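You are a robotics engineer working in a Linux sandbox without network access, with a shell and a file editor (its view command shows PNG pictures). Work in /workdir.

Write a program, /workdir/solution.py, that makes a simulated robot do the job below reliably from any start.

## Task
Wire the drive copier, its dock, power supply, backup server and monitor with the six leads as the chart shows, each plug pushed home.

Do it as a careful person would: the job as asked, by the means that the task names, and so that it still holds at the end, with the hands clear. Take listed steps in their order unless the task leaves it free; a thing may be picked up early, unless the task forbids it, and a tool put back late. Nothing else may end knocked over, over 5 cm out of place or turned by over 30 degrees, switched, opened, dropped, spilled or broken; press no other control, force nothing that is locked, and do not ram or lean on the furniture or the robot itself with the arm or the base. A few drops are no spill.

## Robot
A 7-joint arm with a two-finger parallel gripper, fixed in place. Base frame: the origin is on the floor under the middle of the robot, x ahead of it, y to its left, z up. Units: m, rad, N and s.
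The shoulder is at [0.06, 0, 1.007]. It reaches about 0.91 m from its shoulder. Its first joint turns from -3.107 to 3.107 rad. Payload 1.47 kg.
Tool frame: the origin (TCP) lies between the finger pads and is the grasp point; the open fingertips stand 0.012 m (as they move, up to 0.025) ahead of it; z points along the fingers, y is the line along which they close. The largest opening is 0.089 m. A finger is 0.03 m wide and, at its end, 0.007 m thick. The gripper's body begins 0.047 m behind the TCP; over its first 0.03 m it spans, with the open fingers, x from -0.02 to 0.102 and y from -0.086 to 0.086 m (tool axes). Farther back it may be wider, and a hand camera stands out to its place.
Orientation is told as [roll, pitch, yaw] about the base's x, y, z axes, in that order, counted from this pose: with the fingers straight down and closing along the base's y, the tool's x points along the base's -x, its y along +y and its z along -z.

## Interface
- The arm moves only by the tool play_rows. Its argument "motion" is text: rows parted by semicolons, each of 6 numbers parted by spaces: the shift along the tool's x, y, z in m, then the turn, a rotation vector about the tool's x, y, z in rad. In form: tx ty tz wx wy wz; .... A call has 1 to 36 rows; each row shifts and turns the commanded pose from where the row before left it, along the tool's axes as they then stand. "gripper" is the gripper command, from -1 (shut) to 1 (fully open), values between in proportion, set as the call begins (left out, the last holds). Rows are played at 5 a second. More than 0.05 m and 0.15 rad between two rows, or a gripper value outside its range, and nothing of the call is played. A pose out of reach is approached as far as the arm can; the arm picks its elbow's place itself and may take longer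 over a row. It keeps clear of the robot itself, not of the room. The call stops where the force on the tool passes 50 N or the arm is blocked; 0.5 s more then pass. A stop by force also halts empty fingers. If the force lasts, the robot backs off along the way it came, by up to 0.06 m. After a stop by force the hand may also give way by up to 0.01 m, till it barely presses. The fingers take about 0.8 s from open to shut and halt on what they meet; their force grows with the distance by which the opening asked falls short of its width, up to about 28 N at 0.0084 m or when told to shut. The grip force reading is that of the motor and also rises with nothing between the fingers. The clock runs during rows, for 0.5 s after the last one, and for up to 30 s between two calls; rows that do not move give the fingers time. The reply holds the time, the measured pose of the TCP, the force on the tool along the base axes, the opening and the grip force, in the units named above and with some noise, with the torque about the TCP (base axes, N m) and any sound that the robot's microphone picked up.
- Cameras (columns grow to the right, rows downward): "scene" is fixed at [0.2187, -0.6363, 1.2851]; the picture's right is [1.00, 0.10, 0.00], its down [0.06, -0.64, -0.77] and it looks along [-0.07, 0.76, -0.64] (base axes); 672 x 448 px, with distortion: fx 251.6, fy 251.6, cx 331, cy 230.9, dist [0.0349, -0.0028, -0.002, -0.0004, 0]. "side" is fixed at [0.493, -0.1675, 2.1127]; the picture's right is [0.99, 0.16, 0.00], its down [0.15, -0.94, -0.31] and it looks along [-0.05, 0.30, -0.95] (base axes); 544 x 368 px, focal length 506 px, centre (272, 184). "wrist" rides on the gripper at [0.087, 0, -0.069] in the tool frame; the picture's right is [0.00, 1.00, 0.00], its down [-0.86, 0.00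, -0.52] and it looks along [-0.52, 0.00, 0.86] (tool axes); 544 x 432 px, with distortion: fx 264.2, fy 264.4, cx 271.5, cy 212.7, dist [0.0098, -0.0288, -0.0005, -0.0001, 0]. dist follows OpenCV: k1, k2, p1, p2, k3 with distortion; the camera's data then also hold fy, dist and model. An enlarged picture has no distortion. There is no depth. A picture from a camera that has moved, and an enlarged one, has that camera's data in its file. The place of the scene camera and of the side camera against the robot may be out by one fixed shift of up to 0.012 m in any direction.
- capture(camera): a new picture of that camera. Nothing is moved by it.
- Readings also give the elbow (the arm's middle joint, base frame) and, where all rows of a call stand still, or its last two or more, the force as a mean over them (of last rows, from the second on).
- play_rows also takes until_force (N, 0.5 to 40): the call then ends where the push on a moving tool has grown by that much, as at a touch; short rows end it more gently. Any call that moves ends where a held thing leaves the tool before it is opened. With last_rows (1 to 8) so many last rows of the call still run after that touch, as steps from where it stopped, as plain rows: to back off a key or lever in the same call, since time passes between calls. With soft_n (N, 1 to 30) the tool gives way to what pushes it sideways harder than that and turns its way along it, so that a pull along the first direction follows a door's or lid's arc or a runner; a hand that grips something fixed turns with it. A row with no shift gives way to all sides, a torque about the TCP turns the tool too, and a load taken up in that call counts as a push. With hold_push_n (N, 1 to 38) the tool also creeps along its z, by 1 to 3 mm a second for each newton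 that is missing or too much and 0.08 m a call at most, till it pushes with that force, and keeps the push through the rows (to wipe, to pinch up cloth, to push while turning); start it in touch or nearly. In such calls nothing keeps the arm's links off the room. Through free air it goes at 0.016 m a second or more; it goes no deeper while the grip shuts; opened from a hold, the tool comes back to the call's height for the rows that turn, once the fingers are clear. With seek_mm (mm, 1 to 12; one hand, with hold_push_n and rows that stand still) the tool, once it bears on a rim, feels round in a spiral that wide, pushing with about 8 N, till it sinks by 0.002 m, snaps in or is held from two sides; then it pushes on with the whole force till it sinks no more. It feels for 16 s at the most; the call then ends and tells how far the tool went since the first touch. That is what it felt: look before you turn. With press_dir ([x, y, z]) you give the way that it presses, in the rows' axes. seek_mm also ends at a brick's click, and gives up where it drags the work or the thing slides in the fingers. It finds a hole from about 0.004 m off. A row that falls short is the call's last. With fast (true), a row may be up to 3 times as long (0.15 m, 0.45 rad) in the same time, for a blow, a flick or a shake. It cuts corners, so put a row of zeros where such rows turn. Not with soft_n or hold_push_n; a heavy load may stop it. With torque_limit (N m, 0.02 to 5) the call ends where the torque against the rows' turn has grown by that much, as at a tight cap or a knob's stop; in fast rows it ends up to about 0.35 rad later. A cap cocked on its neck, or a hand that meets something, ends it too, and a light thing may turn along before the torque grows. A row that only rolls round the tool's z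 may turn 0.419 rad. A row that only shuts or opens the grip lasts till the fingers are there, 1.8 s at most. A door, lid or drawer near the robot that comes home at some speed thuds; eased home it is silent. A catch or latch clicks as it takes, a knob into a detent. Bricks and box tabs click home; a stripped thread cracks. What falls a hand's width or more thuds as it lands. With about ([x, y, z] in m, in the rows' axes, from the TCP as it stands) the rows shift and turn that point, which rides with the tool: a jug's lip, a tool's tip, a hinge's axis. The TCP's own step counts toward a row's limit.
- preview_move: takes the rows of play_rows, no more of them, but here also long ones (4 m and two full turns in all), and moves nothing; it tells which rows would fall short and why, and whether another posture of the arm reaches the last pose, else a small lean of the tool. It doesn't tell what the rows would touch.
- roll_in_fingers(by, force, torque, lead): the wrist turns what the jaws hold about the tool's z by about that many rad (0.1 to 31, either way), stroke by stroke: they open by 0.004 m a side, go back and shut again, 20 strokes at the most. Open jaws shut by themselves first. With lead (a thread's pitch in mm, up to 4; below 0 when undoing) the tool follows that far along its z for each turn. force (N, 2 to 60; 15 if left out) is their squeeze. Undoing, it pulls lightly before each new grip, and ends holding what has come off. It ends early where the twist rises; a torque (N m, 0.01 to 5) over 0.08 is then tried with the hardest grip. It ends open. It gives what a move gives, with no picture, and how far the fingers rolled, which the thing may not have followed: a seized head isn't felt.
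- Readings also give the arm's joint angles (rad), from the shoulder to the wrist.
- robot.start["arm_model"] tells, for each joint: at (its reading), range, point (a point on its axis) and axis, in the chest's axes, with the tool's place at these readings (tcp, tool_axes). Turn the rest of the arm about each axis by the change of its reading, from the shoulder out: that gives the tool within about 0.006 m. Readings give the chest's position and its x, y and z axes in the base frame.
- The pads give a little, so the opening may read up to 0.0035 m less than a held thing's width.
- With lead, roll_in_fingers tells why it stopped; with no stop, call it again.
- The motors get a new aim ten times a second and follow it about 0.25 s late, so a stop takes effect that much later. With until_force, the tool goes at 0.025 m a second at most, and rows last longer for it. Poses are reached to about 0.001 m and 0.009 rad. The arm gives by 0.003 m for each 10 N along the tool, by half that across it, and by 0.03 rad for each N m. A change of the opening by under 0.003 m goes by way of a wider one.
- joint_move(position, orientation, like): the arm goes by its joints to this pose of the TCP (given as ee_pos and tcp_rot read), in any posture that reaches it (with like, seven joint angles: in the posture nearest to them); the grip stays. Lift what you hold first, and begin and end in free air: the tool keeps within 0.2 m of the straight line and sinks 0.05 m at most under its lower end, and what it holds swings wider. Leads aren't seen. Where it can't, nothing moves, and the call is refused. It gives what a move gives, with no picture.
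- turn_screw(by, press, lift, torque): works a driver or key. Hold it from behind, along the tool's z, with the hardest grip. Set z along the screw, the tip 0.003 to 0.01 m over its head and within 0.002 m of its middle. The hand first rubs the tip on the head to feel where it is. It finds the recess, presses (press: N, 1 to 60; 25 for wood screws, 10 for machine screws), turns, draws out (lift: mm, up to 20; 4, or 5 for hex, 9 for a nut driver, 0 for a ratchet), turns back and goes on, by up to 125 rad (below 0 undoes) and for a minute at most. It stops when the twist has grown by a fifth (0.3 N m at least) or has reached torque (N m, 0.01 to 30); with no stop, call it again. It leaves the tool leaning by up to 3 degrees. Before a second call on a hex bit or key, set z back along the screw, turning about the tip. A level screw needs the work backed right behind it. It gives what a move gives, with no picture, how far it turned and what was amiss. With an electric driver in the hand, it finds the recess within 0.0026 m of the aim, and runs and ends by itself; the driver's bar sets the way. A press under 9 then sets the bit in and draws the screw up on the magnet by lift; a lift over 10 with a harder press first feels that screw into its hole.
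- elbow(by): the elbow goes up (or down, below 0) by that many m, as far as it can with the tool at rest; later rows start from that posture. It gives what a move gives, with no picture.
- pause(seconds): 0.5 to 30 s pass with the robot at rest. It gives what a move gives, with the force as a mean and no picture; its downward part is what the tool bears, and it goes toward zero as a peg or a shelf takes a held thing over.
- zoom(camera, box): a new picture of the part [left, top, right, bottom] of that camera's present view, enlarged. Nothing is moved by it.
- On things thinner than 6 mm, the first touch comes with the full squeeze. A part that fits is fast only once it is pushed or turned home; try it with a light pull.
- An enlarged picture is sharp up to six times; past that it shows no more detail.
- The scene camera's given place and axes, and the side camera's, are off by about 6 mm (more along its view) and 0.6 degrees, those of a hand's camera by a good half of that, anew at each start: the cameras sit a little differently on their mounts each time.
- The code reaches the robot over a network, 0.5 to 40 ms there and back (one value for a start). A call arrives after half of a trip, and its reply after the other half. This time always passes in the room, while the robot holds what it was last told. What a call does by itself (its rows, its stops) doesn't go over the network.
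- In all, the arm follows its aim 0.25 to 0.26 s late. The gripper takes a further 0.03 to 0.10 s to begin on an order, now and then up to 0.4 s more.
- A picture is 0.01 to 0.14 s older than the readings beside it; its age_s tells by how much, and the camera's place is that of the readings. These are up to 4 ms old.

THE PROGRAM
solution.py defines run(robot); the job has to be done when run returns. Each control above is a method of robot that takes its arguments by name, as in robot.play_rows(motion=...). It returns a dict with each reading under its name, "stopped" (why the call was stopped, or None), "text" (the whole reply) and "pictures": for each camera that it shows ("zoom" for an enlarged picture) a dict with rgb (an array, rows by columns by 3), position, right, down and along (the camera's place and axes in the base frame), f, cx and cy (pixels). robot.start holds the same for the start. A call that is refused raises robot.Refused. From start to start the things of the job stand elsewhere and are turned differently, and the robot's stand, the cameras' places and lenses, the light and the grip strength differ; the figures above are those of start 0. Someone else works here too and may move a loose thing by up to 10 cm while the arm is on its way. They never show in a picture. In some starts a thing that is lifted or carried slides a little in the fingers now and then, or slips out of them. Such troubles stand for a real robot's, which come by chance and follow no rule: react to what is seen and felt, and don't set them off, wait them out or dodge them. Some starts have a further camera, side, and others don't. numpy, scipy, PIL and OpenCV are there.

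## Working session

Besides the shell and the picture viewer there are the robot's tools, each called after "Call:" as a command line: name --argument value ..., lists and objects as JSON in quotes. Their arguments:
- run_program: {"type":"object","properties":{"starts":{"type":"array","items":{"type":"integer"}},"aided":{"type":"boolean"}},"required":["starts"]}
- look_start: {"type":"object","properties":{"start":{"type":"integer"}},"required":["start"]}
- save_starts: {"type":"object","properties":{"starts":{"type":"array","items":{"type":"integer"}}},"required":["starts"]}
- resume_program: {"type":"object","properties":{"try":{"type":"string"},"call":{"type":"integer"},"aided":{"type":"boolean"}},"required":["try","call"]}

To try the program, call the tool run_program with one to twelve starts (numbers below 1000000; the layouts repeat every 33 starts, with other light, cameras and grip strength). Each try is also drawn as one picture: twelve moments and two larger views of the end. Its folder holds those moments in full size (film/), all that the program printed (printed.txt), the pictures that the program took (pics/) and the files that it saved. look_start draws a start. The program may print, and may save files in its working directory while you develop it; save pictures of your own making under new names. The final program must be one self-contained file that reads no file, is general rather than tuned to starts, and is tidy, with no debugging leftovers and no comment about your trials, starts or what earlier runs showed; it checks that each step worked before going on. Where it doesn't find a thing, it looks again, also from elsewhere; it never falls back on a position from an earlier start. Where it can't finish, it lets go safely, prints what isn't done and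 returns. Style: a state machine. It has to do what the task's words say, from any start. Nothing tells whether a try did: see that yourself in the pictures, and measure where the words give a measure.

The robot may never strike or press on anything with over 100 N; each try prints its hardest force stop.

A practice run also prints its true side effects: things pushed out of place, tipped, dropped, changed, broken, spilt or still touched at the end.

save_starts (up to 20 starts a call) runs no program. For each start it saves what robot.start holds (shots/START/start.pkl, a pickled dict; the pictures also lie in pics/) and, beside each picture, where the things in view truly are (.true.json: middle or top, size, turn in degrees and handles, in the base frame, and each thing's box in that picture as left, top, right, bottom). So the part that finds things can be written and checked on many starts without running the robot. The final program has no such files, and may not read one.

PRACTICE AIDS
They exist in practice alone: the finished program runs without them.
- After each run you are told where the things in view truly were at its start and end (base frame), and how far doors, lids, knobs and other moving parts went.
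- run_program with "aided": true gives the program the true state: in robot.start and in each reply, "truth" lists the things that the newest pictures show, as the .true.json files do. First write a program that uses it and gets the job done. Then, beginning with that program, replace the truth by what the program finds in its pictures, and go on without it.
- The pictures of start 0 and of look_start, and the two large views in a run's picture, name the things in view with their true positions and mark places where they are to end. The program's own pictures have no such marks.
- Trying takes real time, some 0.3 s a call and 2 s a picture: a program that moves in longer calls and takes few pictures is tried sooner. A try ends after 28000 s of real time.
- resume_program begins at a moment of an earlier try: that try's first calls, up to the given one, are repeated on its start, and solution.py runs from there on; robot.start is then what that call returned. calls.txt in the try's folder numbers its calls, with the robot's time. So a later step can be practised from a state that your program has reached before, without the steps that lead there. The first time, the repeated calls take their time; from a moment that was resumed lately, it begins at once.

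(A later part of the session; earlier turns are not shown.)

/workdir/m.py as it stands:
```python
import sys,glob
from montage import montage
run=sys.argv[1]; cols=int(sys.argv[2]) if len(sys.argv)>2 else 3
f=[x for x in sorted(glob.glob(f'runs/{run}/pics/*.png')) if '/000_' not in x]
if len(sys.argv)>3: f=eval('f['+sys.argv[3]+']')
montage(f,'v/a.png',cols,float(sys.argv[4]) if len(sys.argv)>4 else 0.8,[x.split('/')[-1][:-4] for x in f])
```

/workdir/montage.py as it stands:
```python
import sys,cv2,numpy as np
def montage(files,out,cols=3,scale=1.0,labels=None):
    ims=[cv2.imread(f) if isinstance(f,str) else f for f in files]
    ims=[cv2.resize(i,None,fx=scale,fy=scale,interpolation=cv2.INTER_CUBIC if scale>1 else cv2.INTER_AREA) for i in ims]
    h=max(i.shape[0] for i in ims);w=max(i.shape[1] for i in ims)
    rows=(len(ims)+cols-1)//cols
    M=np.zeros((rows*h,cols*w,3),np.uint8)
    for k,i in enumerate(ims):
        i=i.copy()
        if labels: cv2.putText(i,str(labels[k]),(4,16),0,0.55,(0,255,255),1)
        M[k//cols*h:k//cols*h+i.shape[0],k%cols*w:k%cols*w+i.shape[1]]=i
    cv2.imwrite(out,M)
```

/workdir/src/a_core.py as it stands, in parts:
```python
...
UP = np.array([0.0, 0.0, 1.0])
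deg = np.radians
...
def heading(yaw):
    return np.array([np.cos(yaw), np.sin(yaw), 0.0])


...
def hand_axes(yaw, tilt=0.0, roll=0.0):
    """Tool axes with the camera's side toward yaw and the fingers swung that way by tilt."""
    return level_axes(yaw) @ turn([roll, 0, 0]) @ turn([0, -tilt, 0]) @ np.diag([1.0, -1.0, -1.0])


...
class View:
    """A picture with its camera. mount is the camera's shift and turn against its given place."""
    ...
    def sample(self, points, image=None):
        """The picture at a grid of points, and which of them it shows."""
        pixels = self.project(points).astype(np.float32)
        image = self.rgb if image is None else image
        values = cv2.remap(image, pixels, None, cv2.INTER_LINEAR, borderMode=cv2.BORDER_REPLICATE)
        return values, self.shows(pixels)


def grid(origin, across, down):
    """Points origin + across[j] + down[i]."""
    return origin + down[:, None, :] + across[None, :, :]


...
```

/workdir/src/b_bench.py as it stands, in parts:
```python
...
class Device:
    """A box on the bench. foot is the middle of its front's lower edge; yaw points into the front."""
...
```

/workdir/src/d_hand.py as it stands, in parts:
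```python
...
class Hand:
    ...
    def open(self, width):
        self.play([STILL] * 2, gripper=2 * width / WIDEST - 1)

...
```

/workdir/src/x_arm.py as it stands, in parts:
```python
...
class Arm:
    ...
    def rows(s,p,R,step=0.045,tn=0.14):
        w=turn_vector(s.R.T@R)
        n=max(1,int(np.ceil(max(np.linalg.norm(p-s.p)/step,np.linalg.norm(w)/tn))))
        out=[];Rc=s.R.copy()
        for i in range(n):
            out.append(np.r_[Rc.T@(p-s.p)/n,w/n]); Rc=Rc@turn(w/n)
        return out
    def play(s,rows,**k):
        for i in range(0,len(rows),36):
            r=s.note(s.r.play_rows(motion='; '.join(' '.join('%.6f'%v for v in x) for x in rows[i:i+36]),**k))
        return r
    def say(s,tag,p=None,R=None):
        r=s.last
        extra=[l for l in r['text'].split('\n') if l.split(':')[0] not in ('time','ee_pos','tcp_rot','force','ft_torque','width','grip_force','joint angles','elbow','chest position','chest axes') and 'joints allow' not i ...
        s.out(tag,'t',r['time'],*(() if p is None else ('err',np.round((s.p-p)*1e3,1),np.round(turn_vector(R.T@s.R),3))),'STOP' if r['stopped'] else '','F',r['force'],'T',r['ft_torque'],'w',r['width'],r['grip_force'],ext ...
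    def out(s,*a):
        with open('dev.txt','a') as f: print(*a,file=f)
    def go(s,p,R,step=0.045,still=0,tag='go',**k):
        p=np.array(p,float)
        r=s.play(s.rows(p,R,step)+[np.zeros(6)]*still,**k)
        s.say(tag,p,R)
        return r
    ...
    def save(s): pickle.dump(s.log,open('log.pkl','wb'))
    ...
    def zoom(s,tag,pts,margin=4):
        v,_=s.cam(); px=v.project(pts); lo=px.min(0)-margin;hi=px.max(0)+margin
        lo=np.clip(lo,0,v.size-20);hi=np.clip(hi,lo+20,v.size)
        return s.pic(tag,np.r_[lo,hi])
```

Call:
run_program --starts '[33,35,38,39,40,41,42,43,44,45]'

```text
start 33: the program ran to its end; ended at 85 s after 73 calls; force stops 0; side effects: none; picture: runs/013_start33/film.png
truly, at the start (base frame, m): red lead middle [0.399, 0.411, 0.742]; red plug middle [0.275, 0.507, 0.745], turned 54.0 degrees; red plug middle [0.306, 0.549, 0.745], turned 54.0 degrees; green lead middle [0.256, 0.407, 0.742]; green plug middle [0.125, 0.501, 0.745], turned 45.0 degrees; green plug middle [0.162, 0.538, 0.745], turned 45.0 degrees; white lead middle [0.596, 0.291, 0.743]; white plug middle [0.505, 0.338, 0.746], turned 48.0 degrees; white plug middle [0.54, 0.377, 0.746], turned 48.0 degrees; black lead middle [0.549, 0.138, 0.745]; black plug middle [0.473, 0.131, 0.746], turned 58.0 degrees; black plug middle [0.501, 0.175, 0.746], turned 58.0 degrees; yellow lead middle [0.776, 0.113, 0.743]; yellow plug middle [0.676, 0.146, 0.746], turned 79.0 degrees; yellow plug middle [0.686, 0.197, 0.746], turned 79.0 degrees; purple lead middle [0.618, -0.024, 0.743]
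truly, at the end (base frame, m): red lead middle [0.399, 0.411, 0.742]; red plug middle [0.275, 0.507, 0.745], turned 54.0 degrees; red plug middle [0.306, 0.549, 0.745], turned 54.0 degrees; green lead middle [0.256, 0.407, 0.742]; green plug middle [0.125, 0.501, 0.745], turned 45.0 degrees; green plug middle [0.162, 0.538, 0.745], turned 45.0 degrees; white lead middle [0.596, 0.291, 0.743]; white plug middle [0.505, 0.338, 0.746], turned 48.0 degrees; white plug middle [0.54, 0.377, 0.746], turned 48.0 degrees; black lead middle [0.549, 0.138, 0.745]; black plug middle [0.473, 0.131, 0.746], turned 58.0 degrees; black plug middle [0.501, 0.175, 0.746], turned 58.0 degrees; yellow lead middle [0.776, 0.113, 0.743]; yellow plug middle [0.676, 0.146, 0.746], turned 79.0 degrees; yellow plug middle [0.686, 0.197, 0.746], turned 79.0 degrees; purple lead middle [0.618, -0.024, 0.743]

start 35: the program ran to its end; ended at 82 s after 70 calls; force stops 0; side effects: none; picture: runs/013_start35/film.png
truly, at the start (base frame, m): red lead middle [0.413, 0.266, 0.742]; red plug middle [0.278, 0.321, 0.745], turned 81.0 degrees; red plug middle [0.286, 0.373, 0.745], turned 81.0 degrees; green lead middle [0.243, 0.212, 0.742]; green plug middle [0.14, 0.337, 0.745], turned 30.0 degrees; green plug middle [0.185, 0.363, 0.745], turned 30.0 degrees; white lead middle [0.691, 0.067, 0.763]; white plug middle [0.623, 0.055, 0.746], turned 80.0 degrees; white plug middle [0.633, 0.106, 0.746], turned 80.0 degrees; black lead middle [0.488, 0.027, 0.743]; black plug middle [0.407, 0.09, 0.746], turned 38.0 degrees; black plug middle [0.448, 0.122, 0.746], turned 38.0 degrees; yellow lead middle [0.788, -0.097, 0.743]; yellow plug middle [0.686, -0.035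, 0.746], turned 46.0 degrees; yellow plug middle [0.722, 0.002, 0.746], turned 46.0 degrees; purple lead middle [0.727, -0.234, 0.743]
truly, at the end (base frame, m): red lead middle [0.413, 0.266, 0.742]; red plug middle [0.278, 0.321, 0.745], turned 81.0 degrees; red plug middle [0.286, 0.373, 0.745], turned 81.0 degrees; green lead middle [0.243, 0.212, 0.742]; green plug middle [0.14, 0.337, 0.745], turned 30.0 degrees; green plug middle [0.185, 0.363, 0.745], turned 30.0 degrees; white lead middle [0.691, 0.067, 0.763]; white plug middle [0.623, 0.055, 0.746], turned 80.0 degrees; white plug middle [0.633, 0.106, 0.746], turned 80.0 degrees; black lead middle [0.488, 0.027, 0.743]; black plug middle [0.407, 0.09, 0.746], turned 38.0 degrees; black plug middle [0.448, 0.122, 0.746], turned 38.0 degrees; yellow lead middle [0.788, -0.097, 0.743]; yellow plug middle [0.686, -0.035, 0.746], turned 46.0 degrees; yellow plug middle [0.722, 0.002, 0.746], turned 46.0 degrees; purple lead middle [0.727, -0.234, 0.743]

start 38: the program ran to its end; ended at 84 s after 72 calls; force stops 0; side effects: none; picture: runs/013_start38/film.png
truly, at the start (base frame, m): red lead middle [0.438, 0.399, 0.742]; red plug middle [0.296, 0.477, 0.745], turned 52.0 degrees; red plug middle [0.328, 0.518, 0.745], turned 52.0 degrees; green lead middle [0.279, 0.411, 0.742]; green plug middle [0.188, 0.542, 0.745], turned 29.0 degrees; green plug middle [0.233, 0.567, 0.745], turned 29.0 degrees; white lead middle [0.626, 0.185, 0.743]; white plug middle [0.558, 0.243, 0.746], turned 36.0 degrees; white plug middle [0.601, 0.273, 0.746], turned 36.0 degrees; black lead middle [0.523, 0.154, 0.743]; black plug middle [0.428, 0.194, 0.746], turned 53.0 degrees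; black plug middle [0.46, 0.236, 0.746], turned 53.0 degrees; yellow lead middle [0.805, -0.021, 0.744]; yellow plug middle [0.738, 0.078, 0.747], turned 21.0 degrees; yellow plug middle [0.787, 0.097, 0.746], turned 20.0 degrees; purple lead middle [0.725, 0.019, 0.743]
truly, at the end (base frame, m): red lead middle [0.438, 0.399, 0.742]; red plug middle [0.296, 0.477, 0.745], turned 52.0 degrees; red plug middle [0.328, 0.518, 0.745], turned 52.0 degrees; green lead middle [0.279, 0.411, 0.742]; green plug middle [0.188, 0.542, 0.745], turned 29.0 degrees; green plug middle [0.233, 0.567, 0.745], turned 29.0 degrees; white lead middle [0.626, 0.185, 0.743]; white plug middle [0.558, 0.243, 0.746], turned 36.0 degrees; white plug middle [0.601, 0.273, 0.746], turned 36.0 degrees; black lead middle [0.523, 0.154, 0.743]; black plug middle [0.428, 0.194, 0.746], turned 53.0 degrees; black plug middle [0.46, 0.236, 0.746], turned 53.0 degrees; yellow lead middle [0.805, -0.021, 0.744]; yellow plug middle [0.738, 0.078, 0.747], turned 21.0 degrees; yellow plug middle [0.787, 0.097, 0.746], turned 20.0 degrees; purple lead middle [0.725, 0.019, 0.743]

start 39: the program ran to its end; ended at 83 s after 68 calls; force stops 0; side effects: none; picture: runs/013_start39/film.png
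truly, at the start (base frame, m): red lead middle [0.301, 0.358, 0.742]; red plug middle [0.226, 0.471, 0.745], turned 40.0 degrees; red plug middle [0.266, 0.504, 0.745], turned 40.0 degrees; green lead middle [0.226, 0.294, 0.742]; green plug middle [0.109, 0.398, 0.745], turned 48.0 degrees; green plug middle [0.143, 0.437, 0.745], turned 48.0 degrees; white lead middle [0.45, 0.173, 0.743]; white plug middle [0.383, 0.251, 0.746], turned 26.0 degrees; white plug middle [0.43, 0.274, 0.746], turned 26.0 degrees; black lead middle [0.342, 0.272, 0.744]; black plug middle [0.269, 0.32, 0.746], turned 63.0 degrees; black plug middle [0.293, 0.366, 0.746], turned 63.0 degrees; yellow lead middle [0.675, 0.004, 0.743]; yellow plug middle [0.581, 0.077, 0.746], turned 39.0 degrees; yellow plug middle [0.622, 0.11, 0.746], turned 39.0 degrees; purple lead middle [0.528, -0.029, 0.743]
truly, at the end (base frame, m): red lead middle [0.301, 0.358, 0.742]; red plug middle [0.226, 0.471, 0.745], turned 40.0 degrees; red plug middle [0.266, 0.504, 0.745], turned 40.0 degrees; green lead middle [0.226, 0.294, 0.742]; green plug middle [0.109, 0.398, 0.745], turned 48.0 degrees; green plug middle [0.143, 0.437, 0.745], turned 48.0 degrees; white lead middle [0.45, 0.173, 0.743]; white plug middle [0.383, 0.251, 0.746], turned 26.0 degrees; white plug middle [0.43, 0.274, 0.746], turned 26.0 degrees; black lead middle [0.342, 0.272, 0.744]; black plug middle [0.269, 0.32, 0.746], turned 63.0 degrees; black plug middle [0.293, 0.366, 0.746], turned 63.0 degrees; yellow lead middle [0.675, 0.004, 0.743]; yellow plug middle [0.581, 0.077, 0.746], turned 39.0 degrees; yellow plug middle [0.622, 0.11, 0.746], turned 39.0 degrees; purple lead middle [0.528, -0.029, 0.743]

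start 40: the program ran to its end; ended at 83 s after 68 calls; force stops 0; side effects: none; picture: runs/013_start40/film.png
truly, at the start (base frame, m): red lead middle [0.422, 0.341, 0.742]; red plug middle [0.278, 0.415, 0.745], turned 54.0 degrees; red plug middle [0.309, 0.457, 0.745], turned 54.0 degrees; green lead middle [0.196, 0.268, 0.731]; green plug middle [0.13, 0.414, 0.745], turned 15.0 degrees; green plug middle [0.18, 0.427, 0.745], turned 15.0 degrees; white lead middle [0.565, 0.248, 0.743]; white plug middle [0.474, 0.292, 0.746], turned 52.0 degrees; white plug middle [0.506, 0.333, 0.746], turned 52.0 degrees; black lead middle [0.453, 0.061, 0.743]; black plug middle [0.385, 0.138, 0.746], turned 27.0 degrees; black plug middle [0.431, 0.161, 0.746], turned 27.0 degrees; yellow lead middle [0.784, -0.001, 0.743]; yellow plug middle [0.672, 0.029, 0.746], turned 67.0 degrees; yellow plug middle [0.692, 0.077, 0.746], turned 67.0 degrees; purple lead middle [0.704, -0.072, 0.743]
truly, at the end (base frame, m): red lead middle [0.422, 0.341, 0.742]; red plug middle [0.278, 0.415, 0.745], turned 54.0 degrees; red plug middle [0.309, 0.457, 0.745], turned 54.0 degrees; green lead middle [0.196, 0.268, 0.731]; green plug middle [0.13, 0.414, 0.745], turned 15.0 degrees; green plug middle [0.18, 0.427, 0.745], turned 15.0 degrees; white lead middle [0.565, 0.248, 0.743]; white plug middle [0.474, 0.292, 0.746], turned 52.0 degrees; white plug middle [0.506, 0.333, 0.746], turned 52.0 degrees; black lead middle [0.453, 0.061, 0.743]; black plug middle [0.385, 0.138, 0.746], turned 27.0 degrees; black plug middle [0.431, 0.161, 0.746], turned 27.0 degrees; yellow lead middle [0.784, -0.001, 0.743]; yellow plug middle [0.672, 0.029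, 0.746], turned 67.0 degrees; yellow plug middle [0.692, 0.077, 0.746], turned 67.0 degrees; purple lead middle [0.704, -0.072, 0.743]

start 41: the program ran to its end; ended at 84 s after 71 calls; force stops 0; side effects: none; picture: runs/013_start41/film.png
truly, at the start (base frame, m): red lead middle [0.386, 0.353, 0.744]; red plug middle [0.22, 0.403, 0.745], turned 64.0 degrees; red plug middle [0.276, 0.458, 0.745], turned 69.0 degrees; green lead middle [0.289, 0.37, 0.742]; green plug middle [0.129, 0.388, 0.745], turned 74.0 degrees; green plug middle [0.141, 0.439, 0.745], turned 76.0 degrees; white lead middle [0.561, 0.19, 0.743]; white plug middle [0.46, 0.198, 0.746], turned 73.0 degrees; white plug middle [0.476, 0.248, 0.746], turned 70.0 degrees; black lead middle [0.433, 0.083, 0.743]; black plug middle [0.336, 0.116, 0.746], turned 57.0 degrees; black plug middle [0.364, 0.159, 0.746], turned 57.0 degrees; yellow lead middle [0.727, 0.005, 0.743]; yellow plug middle [0.619, 0.049, 0.746], turned 60.0 degrees; yellow plug middle [0.644, 0.094, 0.746], turned 60.0 degrees; purple lead middle [0.684, -0.06, 0.743]
truly, at the end (base frame, m): red lead middle [0.386, 0.353, 0.744]; red plug middle [0.22, 0.403, 0.745], turned 64.0 degrees; red plug middle [0.276, 0.458, 0.745], turned 69.0 degrees; green lead middle [0.289, 0.37, 0.742]; green plug middle [0.129, 0.388, 0.745], turned 74.0 degrees; green plug middle [0.141, 0.439, 0.745], turned 76.0 degrees; white lead middle [0.561, 0.19, 0.743]; white plug middle [0.46, 0.198, 0.746], turned 73.0 degrees; white plug middle [0.476, 0.248, 0.746], turned 70.0 degrees; black lead middle [0.433, 0.083, 0.743]; black plug middle [0.336, 0.116, 0.746], turned 57.0 degrees; black plug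 middle [0.364, 0.159, 0.746], turned 57.0 degrees; yellow lead middle [0.727, 0.005, 0.743]; yellow plug middle [0.619, 0.049, 0.746], turned 60.0 degrees; yellow plug middle [0.644, 0.094, 0.746], turned 60.0 degrees; purple lead middle [0.684, -0.06, 0.743]

start 42: the program ran to its end; ended at 79 s after 68 calls; force stops 0; side effects: none; picture: runs/013_start42/film.png
truly, at the start (base frame, m): red lead middle [0.304, 0.406, 0.742]; red plug middle [0.218, 0.543, 0.745], turned 23.0 degrees; red plug middle [0.266, 0.564, 0.745], turned 23.0 degrees; green lead middle [0.273, 0.468, 0.746]; green plug middle [0.126, 0.533, 0.745], turned 55.0 degrees; green plug middle [0.156, 0.575, 0.745], turned 55.0 degrees; white lead middle [0.605, 0.154, 0.743]; white plug middle [0.543, 0.191, 0.746], turned 78.0 degrees; white plug middle [0.554, 0.242, 0.746], turned 78.0 degrees; black lead middle [0.511, 0.215, 0.743]; black plug middle [0.467, 0.259, 0.746], turned 75.0 degrees; black plug middle [0.48, 0.309, 0.746], turned 75.0 degrees; yellow lead middle [0.712, 0.027, 0.743]; yellow plug middle [0.642, 0.124, 0.746], turned 23.0 degrees; yellow plug middle [0.69, 0.144, 0.746], turned 23.0 degrees; purple lead middle [0.685, -0.126, 0.743]
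truly, at the end (base frame, m): red lead middle [0.304, 0.406, 0.742]; red plug middle [0.218, 0.543, 0.745], turned 23.0 degrees; red plug middle [0.266, 0.564, 0.745], turned 23.0 degrees; green lead middle [0.273, 0.468, 0.746]; green plug middle [0.126, 0.533, 0.745], turned 55.0 degrees; green plug middle [0.156, 0.575, 0.745], turned 55.0 degrees; white lead middle [0.605, 0.154, 0.743]; white plug middle [0.543, 0.191, 0.746], turned 78.0 degrees; white plug middle [0.554, 0.242, 0.746], turned 78.0 degrees; black lead middle [0.511, 0.215, 0.743]; black plug middle [0.467, 0.259, 0.746], turned 75.0 degrees; black plug middle [0.48, 0.309, 0.746], turned 75.0 degrees; yellow lead middle [0.712, 0.027, 0.743]; yellow plug middle [0.642, 0.124, 0.746], turned 23.0 degrees; yellow plug middle [0.69, 0.144, 0.746], turned 23.0 degrees; purple lead middle [0.685, -0.126, 0.743]

start 43: the program ran to its end; ended at 82 s after 69 calls; force stops 0; side effects: none; picture: runs/013_start43/film.png
truly, at the start (base frame, m): red lead middle [0.441, -0.051, 0.742]; red plug middle [0.415, 0.092, 0.745], turned 24.0 degrees; red plug middle [0.463, 0.113, 0.745], turned 24.0 degrees; green lead middle [0.266, -0.1, 0.742]; green plug middle [0.291, 0.06, 0.745], turned -18.0 degrees; green plug middle [0.34, 0.044, 0.745], turned -18.0 degrees; white lead middle [0.39, -0.428, 0.743]; white plug middle [0.424, -0.332, 0.746], turned -34.0 degrees; white plug middle [0.467, -0.361, 0.746], turned -34.0 degrees; black lead middle [0.281, -0.435, 0.743]; black plug middle [0.288, -0.333, 0.746], turned -18.0 degrees; black plug middle [0.337, -0.349, 0.746], turned -18.0 degrees; yellow lead middle [0.479, -0.582, 0.743]; yellow plug middle [0.41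, -0.489, 0.747], turned 29.0 degrees; yellow plug middle [0.455, -0.464, 0.746], turned 29.0 degrees; purple lead middle [0.348, -0.637, 0.743]
truly, at the end (base frame, m): red lead middle [0.441, -0.051, 0.742]; red plug middle [0.415, 0.092, 0.745], turned 24.0 degrees; red plug middle [0.463, 0.113, 0.745], turned 24.0 degrees; green lead middle [0.266, -0.1, 0.742]; green plug middle [0.291, 0.06, 0.745], turned -18.0 degrees; green plug middle [0.34, 0.044, 0.745], turned -18.0 degrees; white lead middle [0.39, -0.428, 0.743]; white plug middle [0.424, -0.332, 0.746], turned -34.0 degrees; white plug middle [0.467, -0.361, 0.746], turned -34.0 degrees; black lead middle [0.281, -0.435, 0.743]; black plug middle [0.288, -0.333, 0.746], turned -18.0 degrees; black plug middle [0.337, -0.349, 0.746], turned -18.0 degrees; yellow lead middle [0.479, -0.582, 0.743]; yellow plug middle [0.41, -0.489, 0.747], turned 29.0 degrees; yellow plug middle [0.455, -0.464, 0.746], turned 29.0 degrees; purple lead middle [0.348, -0.637, 0.743]

start 44: the program ran to its end; ended at 82 s after 70 calls; force stops 0; side effects: none; picture: runs/013_start44/film.png
truly, at the start (base frame, m): red lead middle [0.268, 0.361, 0.743]; red plug middle [0.149, 0.47, 0.745], turned 39.0 degrees; red plug middle [0.19, 0.503, 0.745], turned 38.0 degrees; green lead middle [0.175, 0.456, 0.742]; green plug middle [0.065, 0.574, 0.745], turned 34.0 degrees; green plug middle [0.108, 0.603, 0.745], turned 33.0 degrees; white lead middle [0.417, 0.195, 0.743]; white plug middle [0.373, 0.288, 0.746], turned 11.0 degrees; white plug middle [0.424, 0.298, 0.746], turned 11.0 degrees; black lead middle [0.429, 0.11, 0.748]; black plug middle [0.329, 0.13, 0.746], turned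 65.0 degrees; black plug middle [0.351, 0.177, 0.746], turned 65.0 degrees; yellow lead middle [0.683, 0.034, 0.743]; yellow plug middle [0.578, 0.09, 0.746], turned 49.0 degrees; yellow plug middle [0.612, 0.13, 0.746], turned 49.0 degrees; purple lead middle [0.57, -0.02, 0.743]
truly, at the end (base frame, m): red lead middle [0.268, 0.361, 0.743]; red plug middle [0.149, 0.47, 0.745], turned 39.0 degrees; red plug middle [0.19, 0.503, 0.745], turned 38.0 degrees; green lead middle [0.175, 0.456, 0.742]; green plug middle [0.065, 0.574, 0.745], turned 34.0 degrees; green plug middle [0.108, 0.603, 0.745], turned 33.0 degrees; white lead middle [0.417, 0.195, 0.743]; white plug middle [0.373, 0.288, 0.746], turned 11.0 degrees; white plug middle [0.424, 0.298, 0.746], turned 11.0 degrees; black lead middle [0.429, 0.11, 0.748]; black plug middle [0.329, 0.13, 0.746], turned 65.0 degrees; black plug middle [0.351, 0.177, 0.746], turned 65.0 degrees; yellow lead middle [0.683, 0.034, 0.743]; yellow plug middle [0.578, 0.09, 0.746], turned 49.0 degrees; yellow plug middle [0.612, 0.13, 0.746], turned 49.0 degrees; purple lead middle [0.57, -0.02, 0.743]

start 45: the program ran to its end; ended at 81 s after 71 calls; force stops 0; side effects: none; picture: runs/013_start45/film.png
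truly, at the start (base frame, m): red lead middle [0.434, 0.36, 0.742]; red plug middle [0.303, 0.456, 0.745], turned 45.0 degrees; red plug middle [0.34, 0.492, 0.745], turned 45.0 degrees; green lead middle [0.343, 0.26, 0.742]; green plug middle [0.215, 0.329, 0.745], turned 75.0 degrees; green plug middle [0.228, 0.379, 0.745], turned 75.0 degrees; white lead middle [0.566, 0.222, 0.743]; white plug middle [0.472, 0.264, 0.746], turned 52.0 degrees; white plug middle [0.504, 0.305, 0.746], turned 52.0 degrees; black lead middle [0.599, -0.04, 0.743]; black plug middle [0.525, 0.01, 0.746], turned 17.0 degrees; black plug middle [0.575, 0.025, 0.746], turned 17.0 degrees; yellow lead middle [0.775, -0.059, 0.743]; yellow plug middle [0.693, 0.027, 0.746], turned 34.0 degrees; yellow plug middle [0.737, 0.055, 0.746], turned 30.0 degrees; purple lead middle [0.745, -0.173, 0.743]
truly, at the end (base frame, m): red lead middle [0.434, 0.36, 0.742]; red plug middle [0.303, 0.456, 0.745], turned 45.0 degrees; red plug middle [0.34, 0.492, 0.745], turned 45.0 degrees; green lead middle [0.343, 0.26, 0.742]; green plug middle [0.215, 0.329, 0.745], turned 75.0 degrees; green plug middle [0.228, 0.379, 0.745], turned 75.0 degrees; white lead middle [0.566, 0.222, 0.743]; white plug middle [0.472, 0.264, 0.746], turned 52.0 degrees; white plug middle [0.504, 0.305, 0.746], turned 52.0 degrees; black lead middle [0.599, -0.04, 0.743]; black plug middle [0.525, 0.01, 0.746], turned 17.0 degrees; black plug middle [0.575, 0.025, 0.746], turned 17.0 degrees; yellow lead middle [0.775, -0.059, 0.743]; yellow plug middle [0.693, 0.027, 0.746], turned 34.0 degrees; yellow plug middle [0.737, 0.055, 0.746], turned 30.0 degrees; purple lead middle [0.745, -0.173, 0.743]
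```

```bash
cd /workdir; for d in runs/013_*; do echo $d $(grep -E '^row|FAILED' $d/dev.txt | cut -c1-150) refused $(grep -c REFUSED $d/dev.txt) $(grep station $d/dev.txt); done
```

```text
runs/013_start33 row [0.6032 0.3552 0.7402] 45.00904789040605 mount [-0.0016 5.8385 -3.3387 7.4217 -0.5678 3.096 ] real 70.89384984970093 refused 0 station True station True
runs/013_start35 row [0.6387 0.178 0.7408] 44.98798021580503 mount [-2.0892 3.4612 -7.732 4.6257 0.7047 -1.1977] real 77.71355724334717 refused 0 station True station True
runs/013_start38 row [0.639 0.321 0.7403] 45.01262401460856 mount [-3.1204 3.3826 1.701 6.1244 1.7091 1.6366] real 76.58306884765625 refused 0 station True station True
runs/013_start39 row [0.4981 0.3204 0.7391] 44.97932640413083 mount [ 4.3614 0.6503 4.6545 -2.1322 1.1849 1.9266] real 78.61039447784424 refused 0 station True station True
runs/013_start40 row [0.6037 0.2856 0.7398] 45.0009997015811 mount [ 2.0961 -2.4619 -6.1705 3.3952 0.8786 -7.0831] real 66.85597229003906 refused 0 station True station True
runs/013_start41 row [0.5675 0.249 0.7401] 44.98351793047717 mount [1.1024 0.2099 1.8416 2.412 4.2022 0.448 ] real 79.66577911376953 refused 0 station True station True
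runs/013_start42 row [0.6038 0.2845 0.7401] 45.021750994983734 mount [ 0.1791 1.0302 -2.9743 7.9786 -0.8596 -2.6116] real 67.44747114181519 refused 0 station True station True
runs/013_start43 row [ 0.5278 -0.3246 0.74 ] -0.0242417081226222 mount [-1.494 3.4494 0.5125 -1.3909 4.3645 0.2596] real 67.27601099014282 refused 0 station True station True
runs/013_start44 row [0.4971 0.3191 0.7401] 45.00003596352898 mount [ 0.1218 1.5408 0.0876 -2.1411 -1.0803 3.35 ] real 70.23334407806396 refused 1 station True station True
runs/013_start45 row [0.6742 0.2135 0.7404] 45.02495650278723 mount [ 0.2425 -2.3248 1.617 -6.5264 3.1403 1.9597] real 65.70805215835571 refused 0 station True station True
```

```bash
cd /workdir; cat > t_map.py <<'E'
import sys,pickle,glob
exec(open('src/a_core.py').read()+open('src/b_bench.py').read())
from montage import montage
np.set_printoptions(suppress=True,linewidth=200,precision=4)
RUNS=sorted(glob.glob('runs/012_*')+glob.glob('runs/013_*'))
def load(run):
    D=pickle.load(open(run+'/log.pkl','rb'))
    c=Device('copier',D['foot'],D['yaw'])
    V=[View(l[2],D['mount']) for l in D['log'] if l[1]==['look']]
    return c,V,D
if __name__=='__main__':
    ims=[]
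    for run in RUNS:
        c,V,D=load(run); pitch=0.0013
        P=grid(c.foot+0.005*UP,np.arange(-0.55,0.5,pitch)[:,None]*c.right,-np.arange(0,0.34,pitch)[:,None]*c.inward)
        M=np.zeros(P.shape,np.uint8)
        for v in (V[1],V[2],V[4],V[5]):
            im,ok=v.sample(P); M[ok]=im[ok]
        ims.append(M[...,::-1])
    montage(ims,'v/a.png',2,1,[r[9:] for r in RUNS])
E
python3 t_map.py
```

```text
(no output)
```

View /workdir/v/a.png

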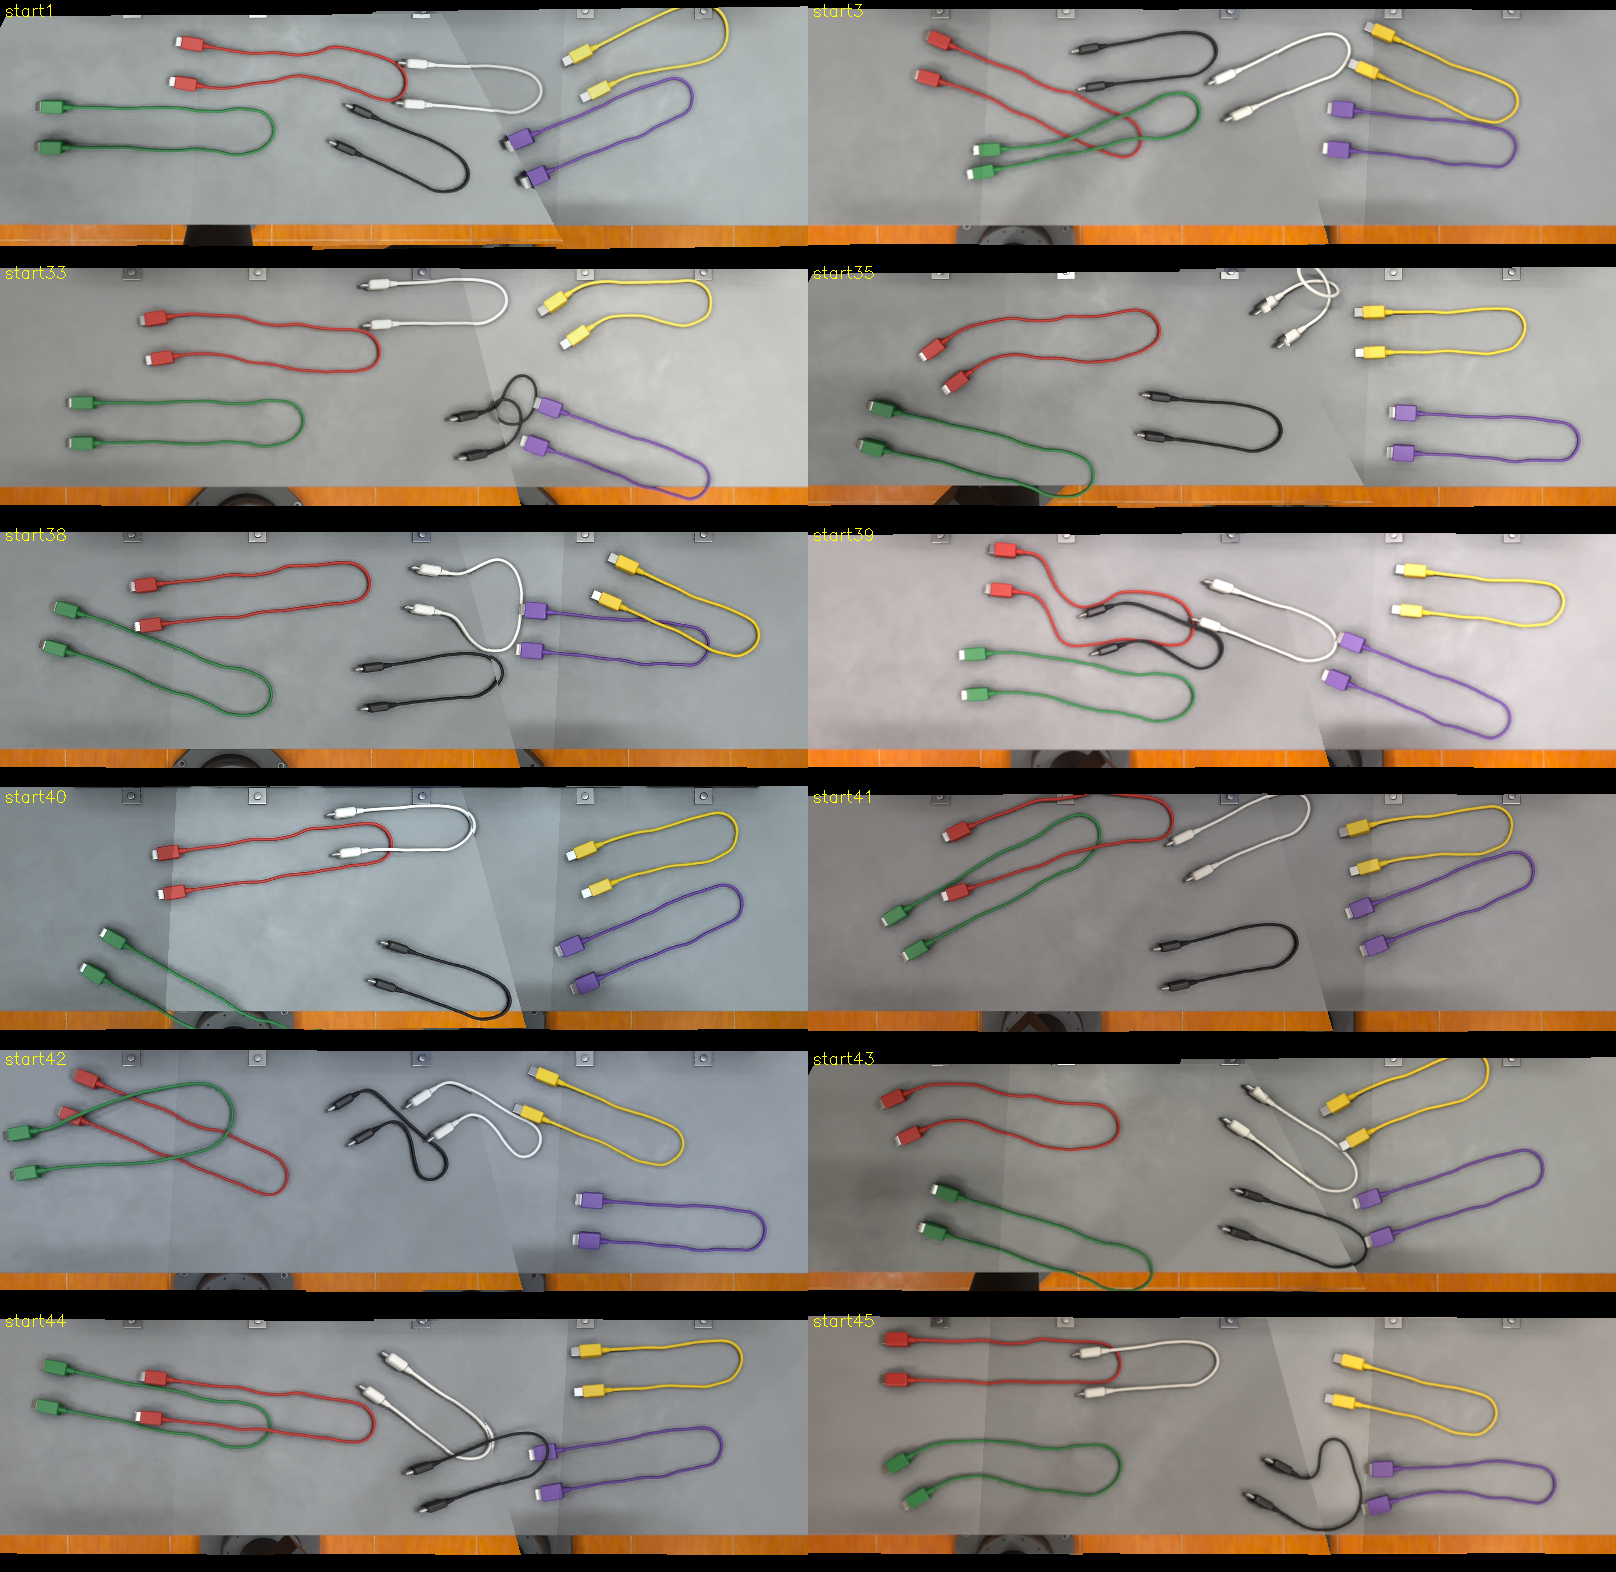

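```bash
cd /workdir; cat > src/x_e3.py <<'E'
def run(robot):
    A=Arm(robot); th=deg(30)
    S=np.array([0.3342,0.6236,0.774])-0.05*heading(deg(-45)); n=heading(deg(45)); u=heading(deg(-45))
    R0=hand_axes(deg(45),th); tipl=np.array([-0.0001,0,0.0288])+R0.T@n*0.0225
    box=lambda q,r=0.035: np.array([q+r*np.array([a,b,0]) for a in(-1,1) for b in(-1,1)])
    def where(tag):
        tip=A.p+A.R@tipl-S
        A.say('%s u %.1f n %.1f z %.1f'%(tag,tip@u*1e3,tip@n*1e3,tip[2]*1e3))
    A.out=lambda *a:None
    o=lambda *a:Arm.out(A,*a)
    for pitch,yaw,roll,du,dz in [(0,0,0,0,0),(0,0,0,1,0),(0,0,0,0,1.5),(0,0,0,3.5,3),(5,0,0,0,0),(10,0,0,0,0),(-10,0,0,0,0),(0,5,0,0,0),(0,10,0,0,0),(0,0,8,0,0),(16,0,0,0,0),(0,16,0,0,0)]:
        R=hand_axes(deg(45+yaw),th+deg(pitch),deg(roll))
        T=S+du*1e-3*u+dz*1e-3*UP
        A.out=lambda *a:None
        A.go(T-0.02*n-R@tipl,R,step=0.01,still=1); A.zoom('pre',box(A.p+A.R@tipl-0.015*n,0.025))
        A.go(T-0.003*n-R@tipl,R,step=0.01,still=1)
        A.out=o; o('--- pitch,yaw,roll,du,dz',pitch,yaw,roll,du,dz); where('at')
        A.play([np.zeros(6)]*3,hold_push_n=14,seek_mm=6,press_dir=list(map(float,A.R.T@n)));where('seek')
        A.play(A.rows(A.p-0.03*n,A.R,0.002),until_force=30);where('pull')
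    A.save()
E
cat src/a_core.py src/x_arm.py src/x_e3.py > solution.py
```

```text
(no output)
```

Call:
resume_program --try "008_start0" --call 14

```text
start 0: the program crashed; ended at 17 s after 1 calls; force stops 0; side effects: dr red lead a is still touched; picture: runs/014_start0/film.png
truly, at the start (base frame, m): red lead middle [0.399, 0.411, 0.742]; red plug middle [0.275, 0.507, 0.745], turned 54.0 degrees; red plug middle [0.306, 0.549, 0.745], turned 54.0 degrees; green lead middle [0.256, 0.407, 0.742]; green plug middle [0.125, 0.501, 0.745], turned 45.0 degrees; green plug middle [0.162, 0.538, 0.745], turned 45.0 degrees; white lead middle [0.596, 0.291, 0.743]; white plug middle [0.505, 0.338, 0.746], turned 48.0 degrees; white plug middle [0.54, 0.377, 0.746], turned 48.0 degrees; black lead middle [0.549, 0.138, 0.745]; black plug middle [0.473, 0.131, 0.746], turned 58.0 degrees; black plug middle [0.501, 0.175, 0.746], turned 58.0 degrees; yellow lead middle [0.776, 0.113, 0.743]; yellow plug middle [0.676, 0.146, 0.746], turned 79.0 degrees; yellow plug middle [0.686, 0.197, 0.746], turned 79.0 degrees; purple lead middle [0.618, -0.024, 0.743]
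truly, at the end (base frame, m): red lead middle [0.269, 0.459, 0.75]; red plug middle [0.269, 0.628, 0.774], turned -44.0 degrees; red plug middle [0.306, 0.55, 0.745], turned 59.0 degrees; green lead middle [0.256, 0.407, 0.742]; green plug middle [0.125, 0.501, 0.745], turned 45.0 degrees; green plug middle [0.162, 0.538, 0.745], turned 45.0 degrees; white lead middle [0.596, 0.291, 0.743]; white plug middle [0.505, 0.338, 0.746], turned 48.0 degrees; white plug middle [0.54, 0.377, 0.746], turned 48.0 degrees; black lead middle [0.549, 0.138, 0.745]; black plug middle [0.473, 0.131, 0.746], turned 58.0 degrees; black plug middle [0.501, 0.175, 0.746], turned 58.0 degrees; yellow lead middle [0.776, 0.113, 0.743]; yellow plug middle [0.676, 0.146, 0.746], turned 79.0 degrees; yellow plug middle [0.686, 0.197, 0.746], turned 79.0 degrees; purple lead middle [0.618, -0.024, 0.743]
Traceback (most recent call last):
  File "solution.py", line 242, in run
    A.go(T-0.02*n-R@tipl,R,step=0.01,still=1); A.zoom('pre',box(A.p+A.R@tipl-0.015*n,0.025))
                                               ~~~~~~^^^^^^^^^^^^^^^^^^^^^^^^^^^^^^^^^^^^^^^
  File "solution.py", line 225, in zoom
    v,_=s.cam(); px=v.project(pts); lo=px.min(0)-margin;hi=px.max(0)+margin
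        ~~~~~^^
  File "solution.py", line 220, in cam
    v=View(s.r.start['pictures']['wrist']); R0=axes_of_reading(s.r.start['tcp_rot'])
           ~~~~~~~~~~~~~~~~~~~~~^^^^^^^^^
KeyError: 'wrist'
```

```bash
cd /workdir; cat runs/014*/dev.txt | sed "s/; the commanded pose is now the measured one//; s/'mean force[^]]*]', //; s/the tool went since the first touch/went/; s/ T \[[^]]*\]//" | cut -c1-230; python3 m.py 014_start0 6 : 0.45
```

```text
cat: 'runs/014*/dev.txt': No such file or directory
Traceback (most recent call last):
  File "/workdir/m.py", line 6, in <module>
    montage(f,'v/a.png',cols,float(sys.argv[4]) if len(sys.argv)>4 else 0.8,[x.split('/')[-1][:-4] for x in f])
    ~~~~~~~^^^^^^^^^^^^^^^^^^^^^^^^^^^^^^^^^^^^^^^^^^^^^^^^^^^^^^^^^^^^^^^^^^^^^^^^^^^^^^^^^^^^^^^^^^^^^^^^^^^^
  File "/workdir/montage.py", line 5, in montage
    h=max(i.shape[0] for i in ims);w=max(i.shape[1] for i in ims)
ValueError: max() iterable argument is empty
```

View /workdir/v/a.png

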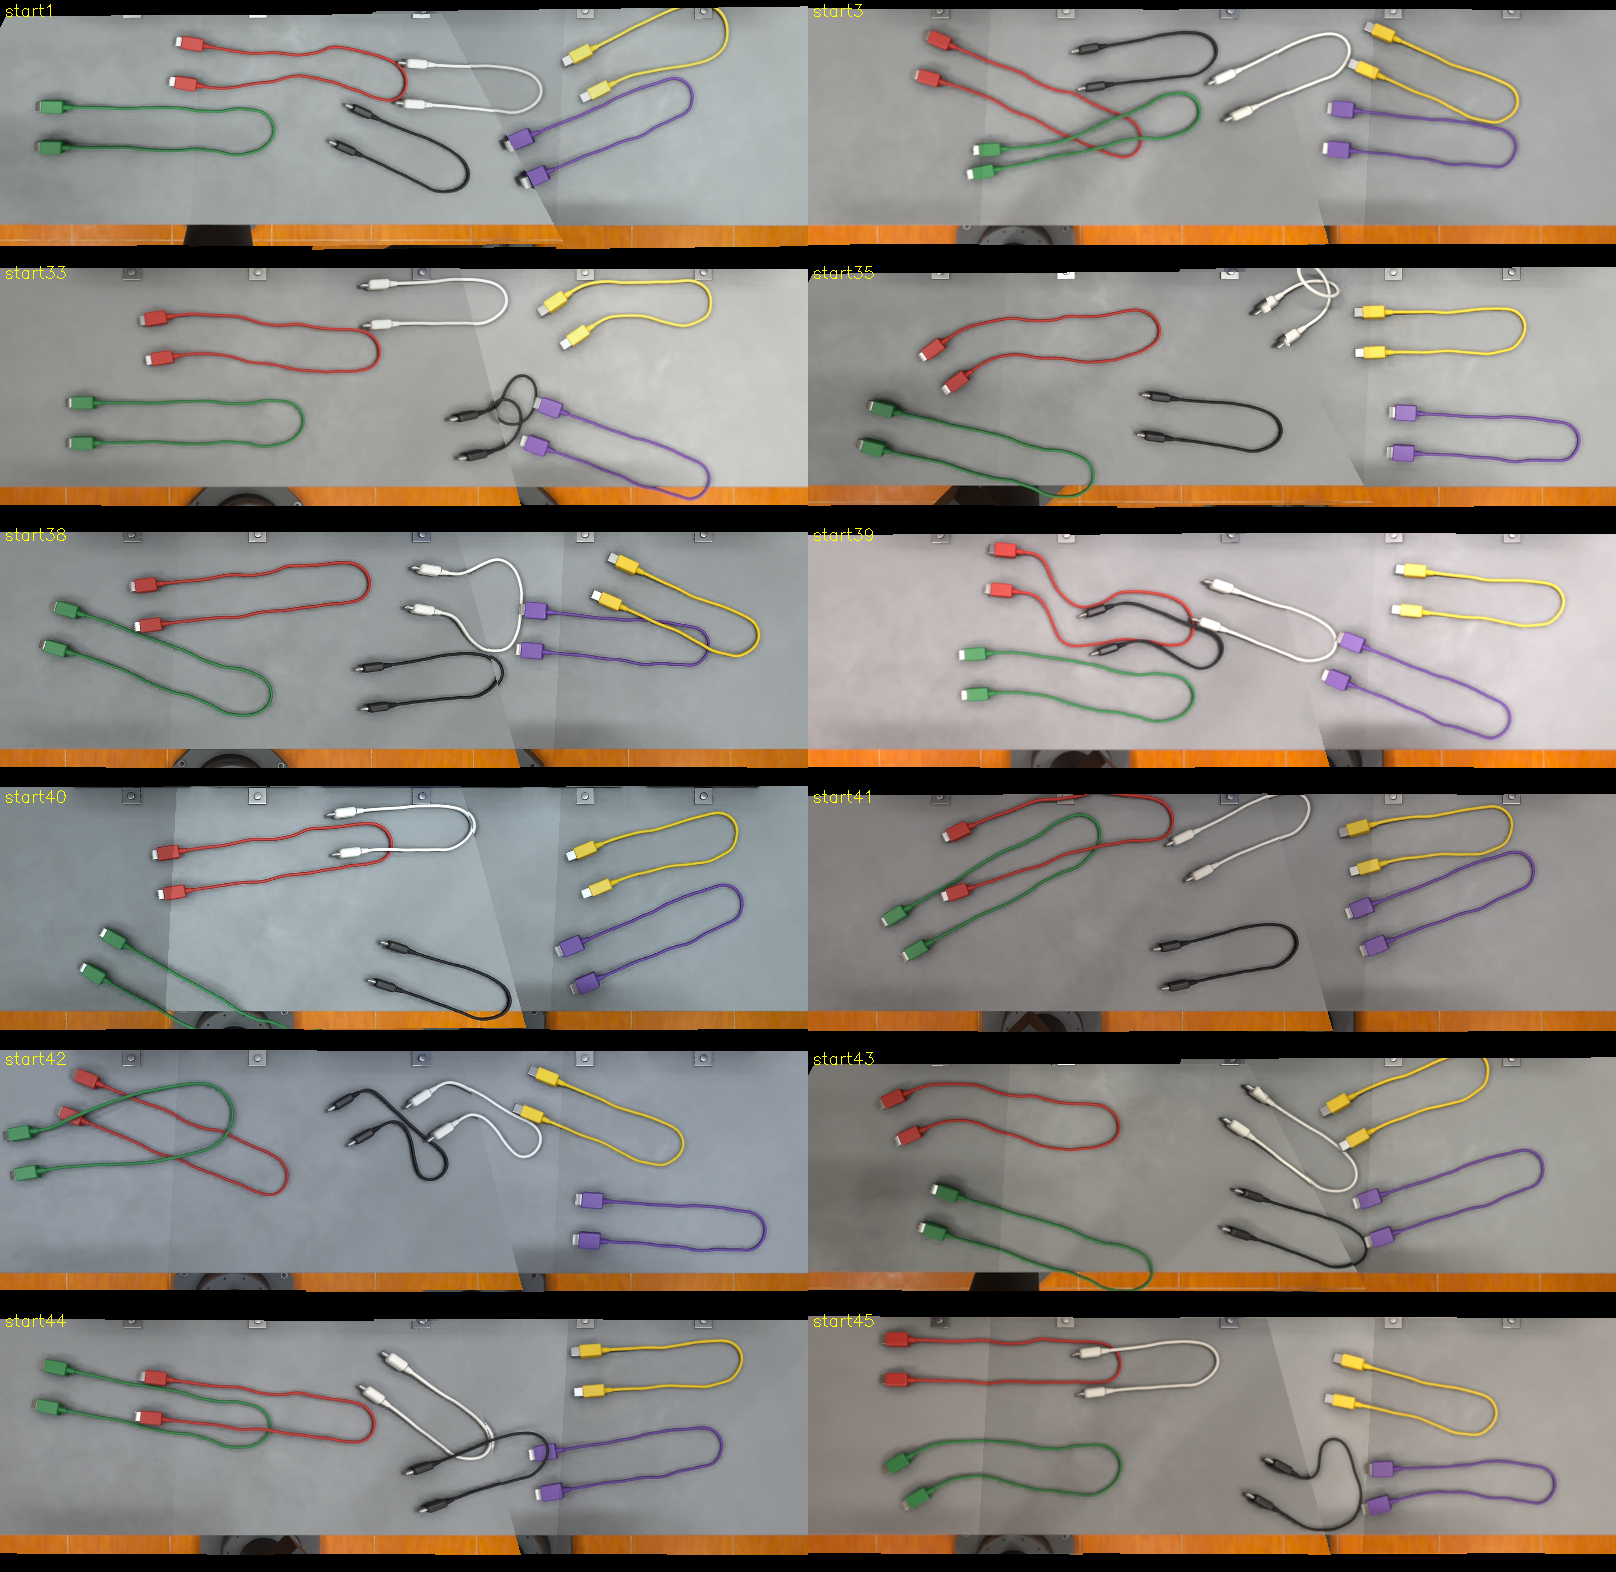

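Call:
resume_program --try "008_start0" --call 15

```text
start 0: the program ran to its end; ended at 207 s after 60 calls; force stops 0; side effects: dr red lead a is still touched; picture: runs/015_start0/film.png
truly, at the start (base frame, m): red lead middle [0.399, 0.411, 0.742]; red plug middle [0.275, 0.507, 0.745], turned 54.0 degrees; red plug middle [0.306, 0.549, 0.745], turned 54.0 degrees; green lead middle [0.256, 0.407, 0.742]; green plug middle [0.125, 0.501, 0.745], turned 45.0 degrees; green plug middle [0.162, 0.538, 0.745], turned 45.0 degrees; white lead middle [0.596, 0.291, 0.743]; white plug middle [0.505, 0.338, 0.746], turned 48.0 degrees; white plug middle [0.54, 0.377, 0.746], turned 48.0 degrees; black lead middle [0.549, 0.138, 0.745]; black plug middle [0.473, 0.131, 0.746], turned 58.0 degrees; black plug middle [0.501, 0.175, 0.746], turned 58.0 degrees; yellow lead middle [0.776, 0.113, 0.743]; yellow plug middle [0.676, 0.146, 0.746], turned 79.0 degrees; yellow plug middle [0.686, 0.197, 0.746], turned 79.0 degrees; purple lead middle [0.618, -0.024, 0.743]
truly, at the end (base frame, m): red lead middle [0.201, 0.474, 0.752]; red plug middle [0.269, 0.622, 0.777], turned -28.0 degrees; red plug middle [0.319, 0.571, 0.745], turned -9.0 degrees; green lead middle [0.256, 0.407, 0.742]; green plug middle [0.125, 0.502, 0.745], turned 45.0 degrees; green plug middle [0.162, 0.538, 0.745], turned 45.0 degrees; white lead middle [0.596, 0.291, 0.743]; white plug middle [0.505, 0.338, 0.746], turned 48.0 degrees; white plug middle [0.54, 0.377, 0.746], turned 48.0 degrees; black lead middle [0.549, 0.138, 0.745]; black plug middle [0.473, 0.131, 0.746], turned 58.0 degrees; black plug middle [0.501, 0.175, 0.746], turned 58.0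 degrees; yellow lead middle [0.776, 0.113, 0.743]; yellow plug middle [0.676, 0.146, 0.746], turned 79.0 degrees; yellow plug middle [0.686, 0.197, 0.746], turned 79.0 degrees; purple lead middle [0.618, -0.024, 0.743]
```

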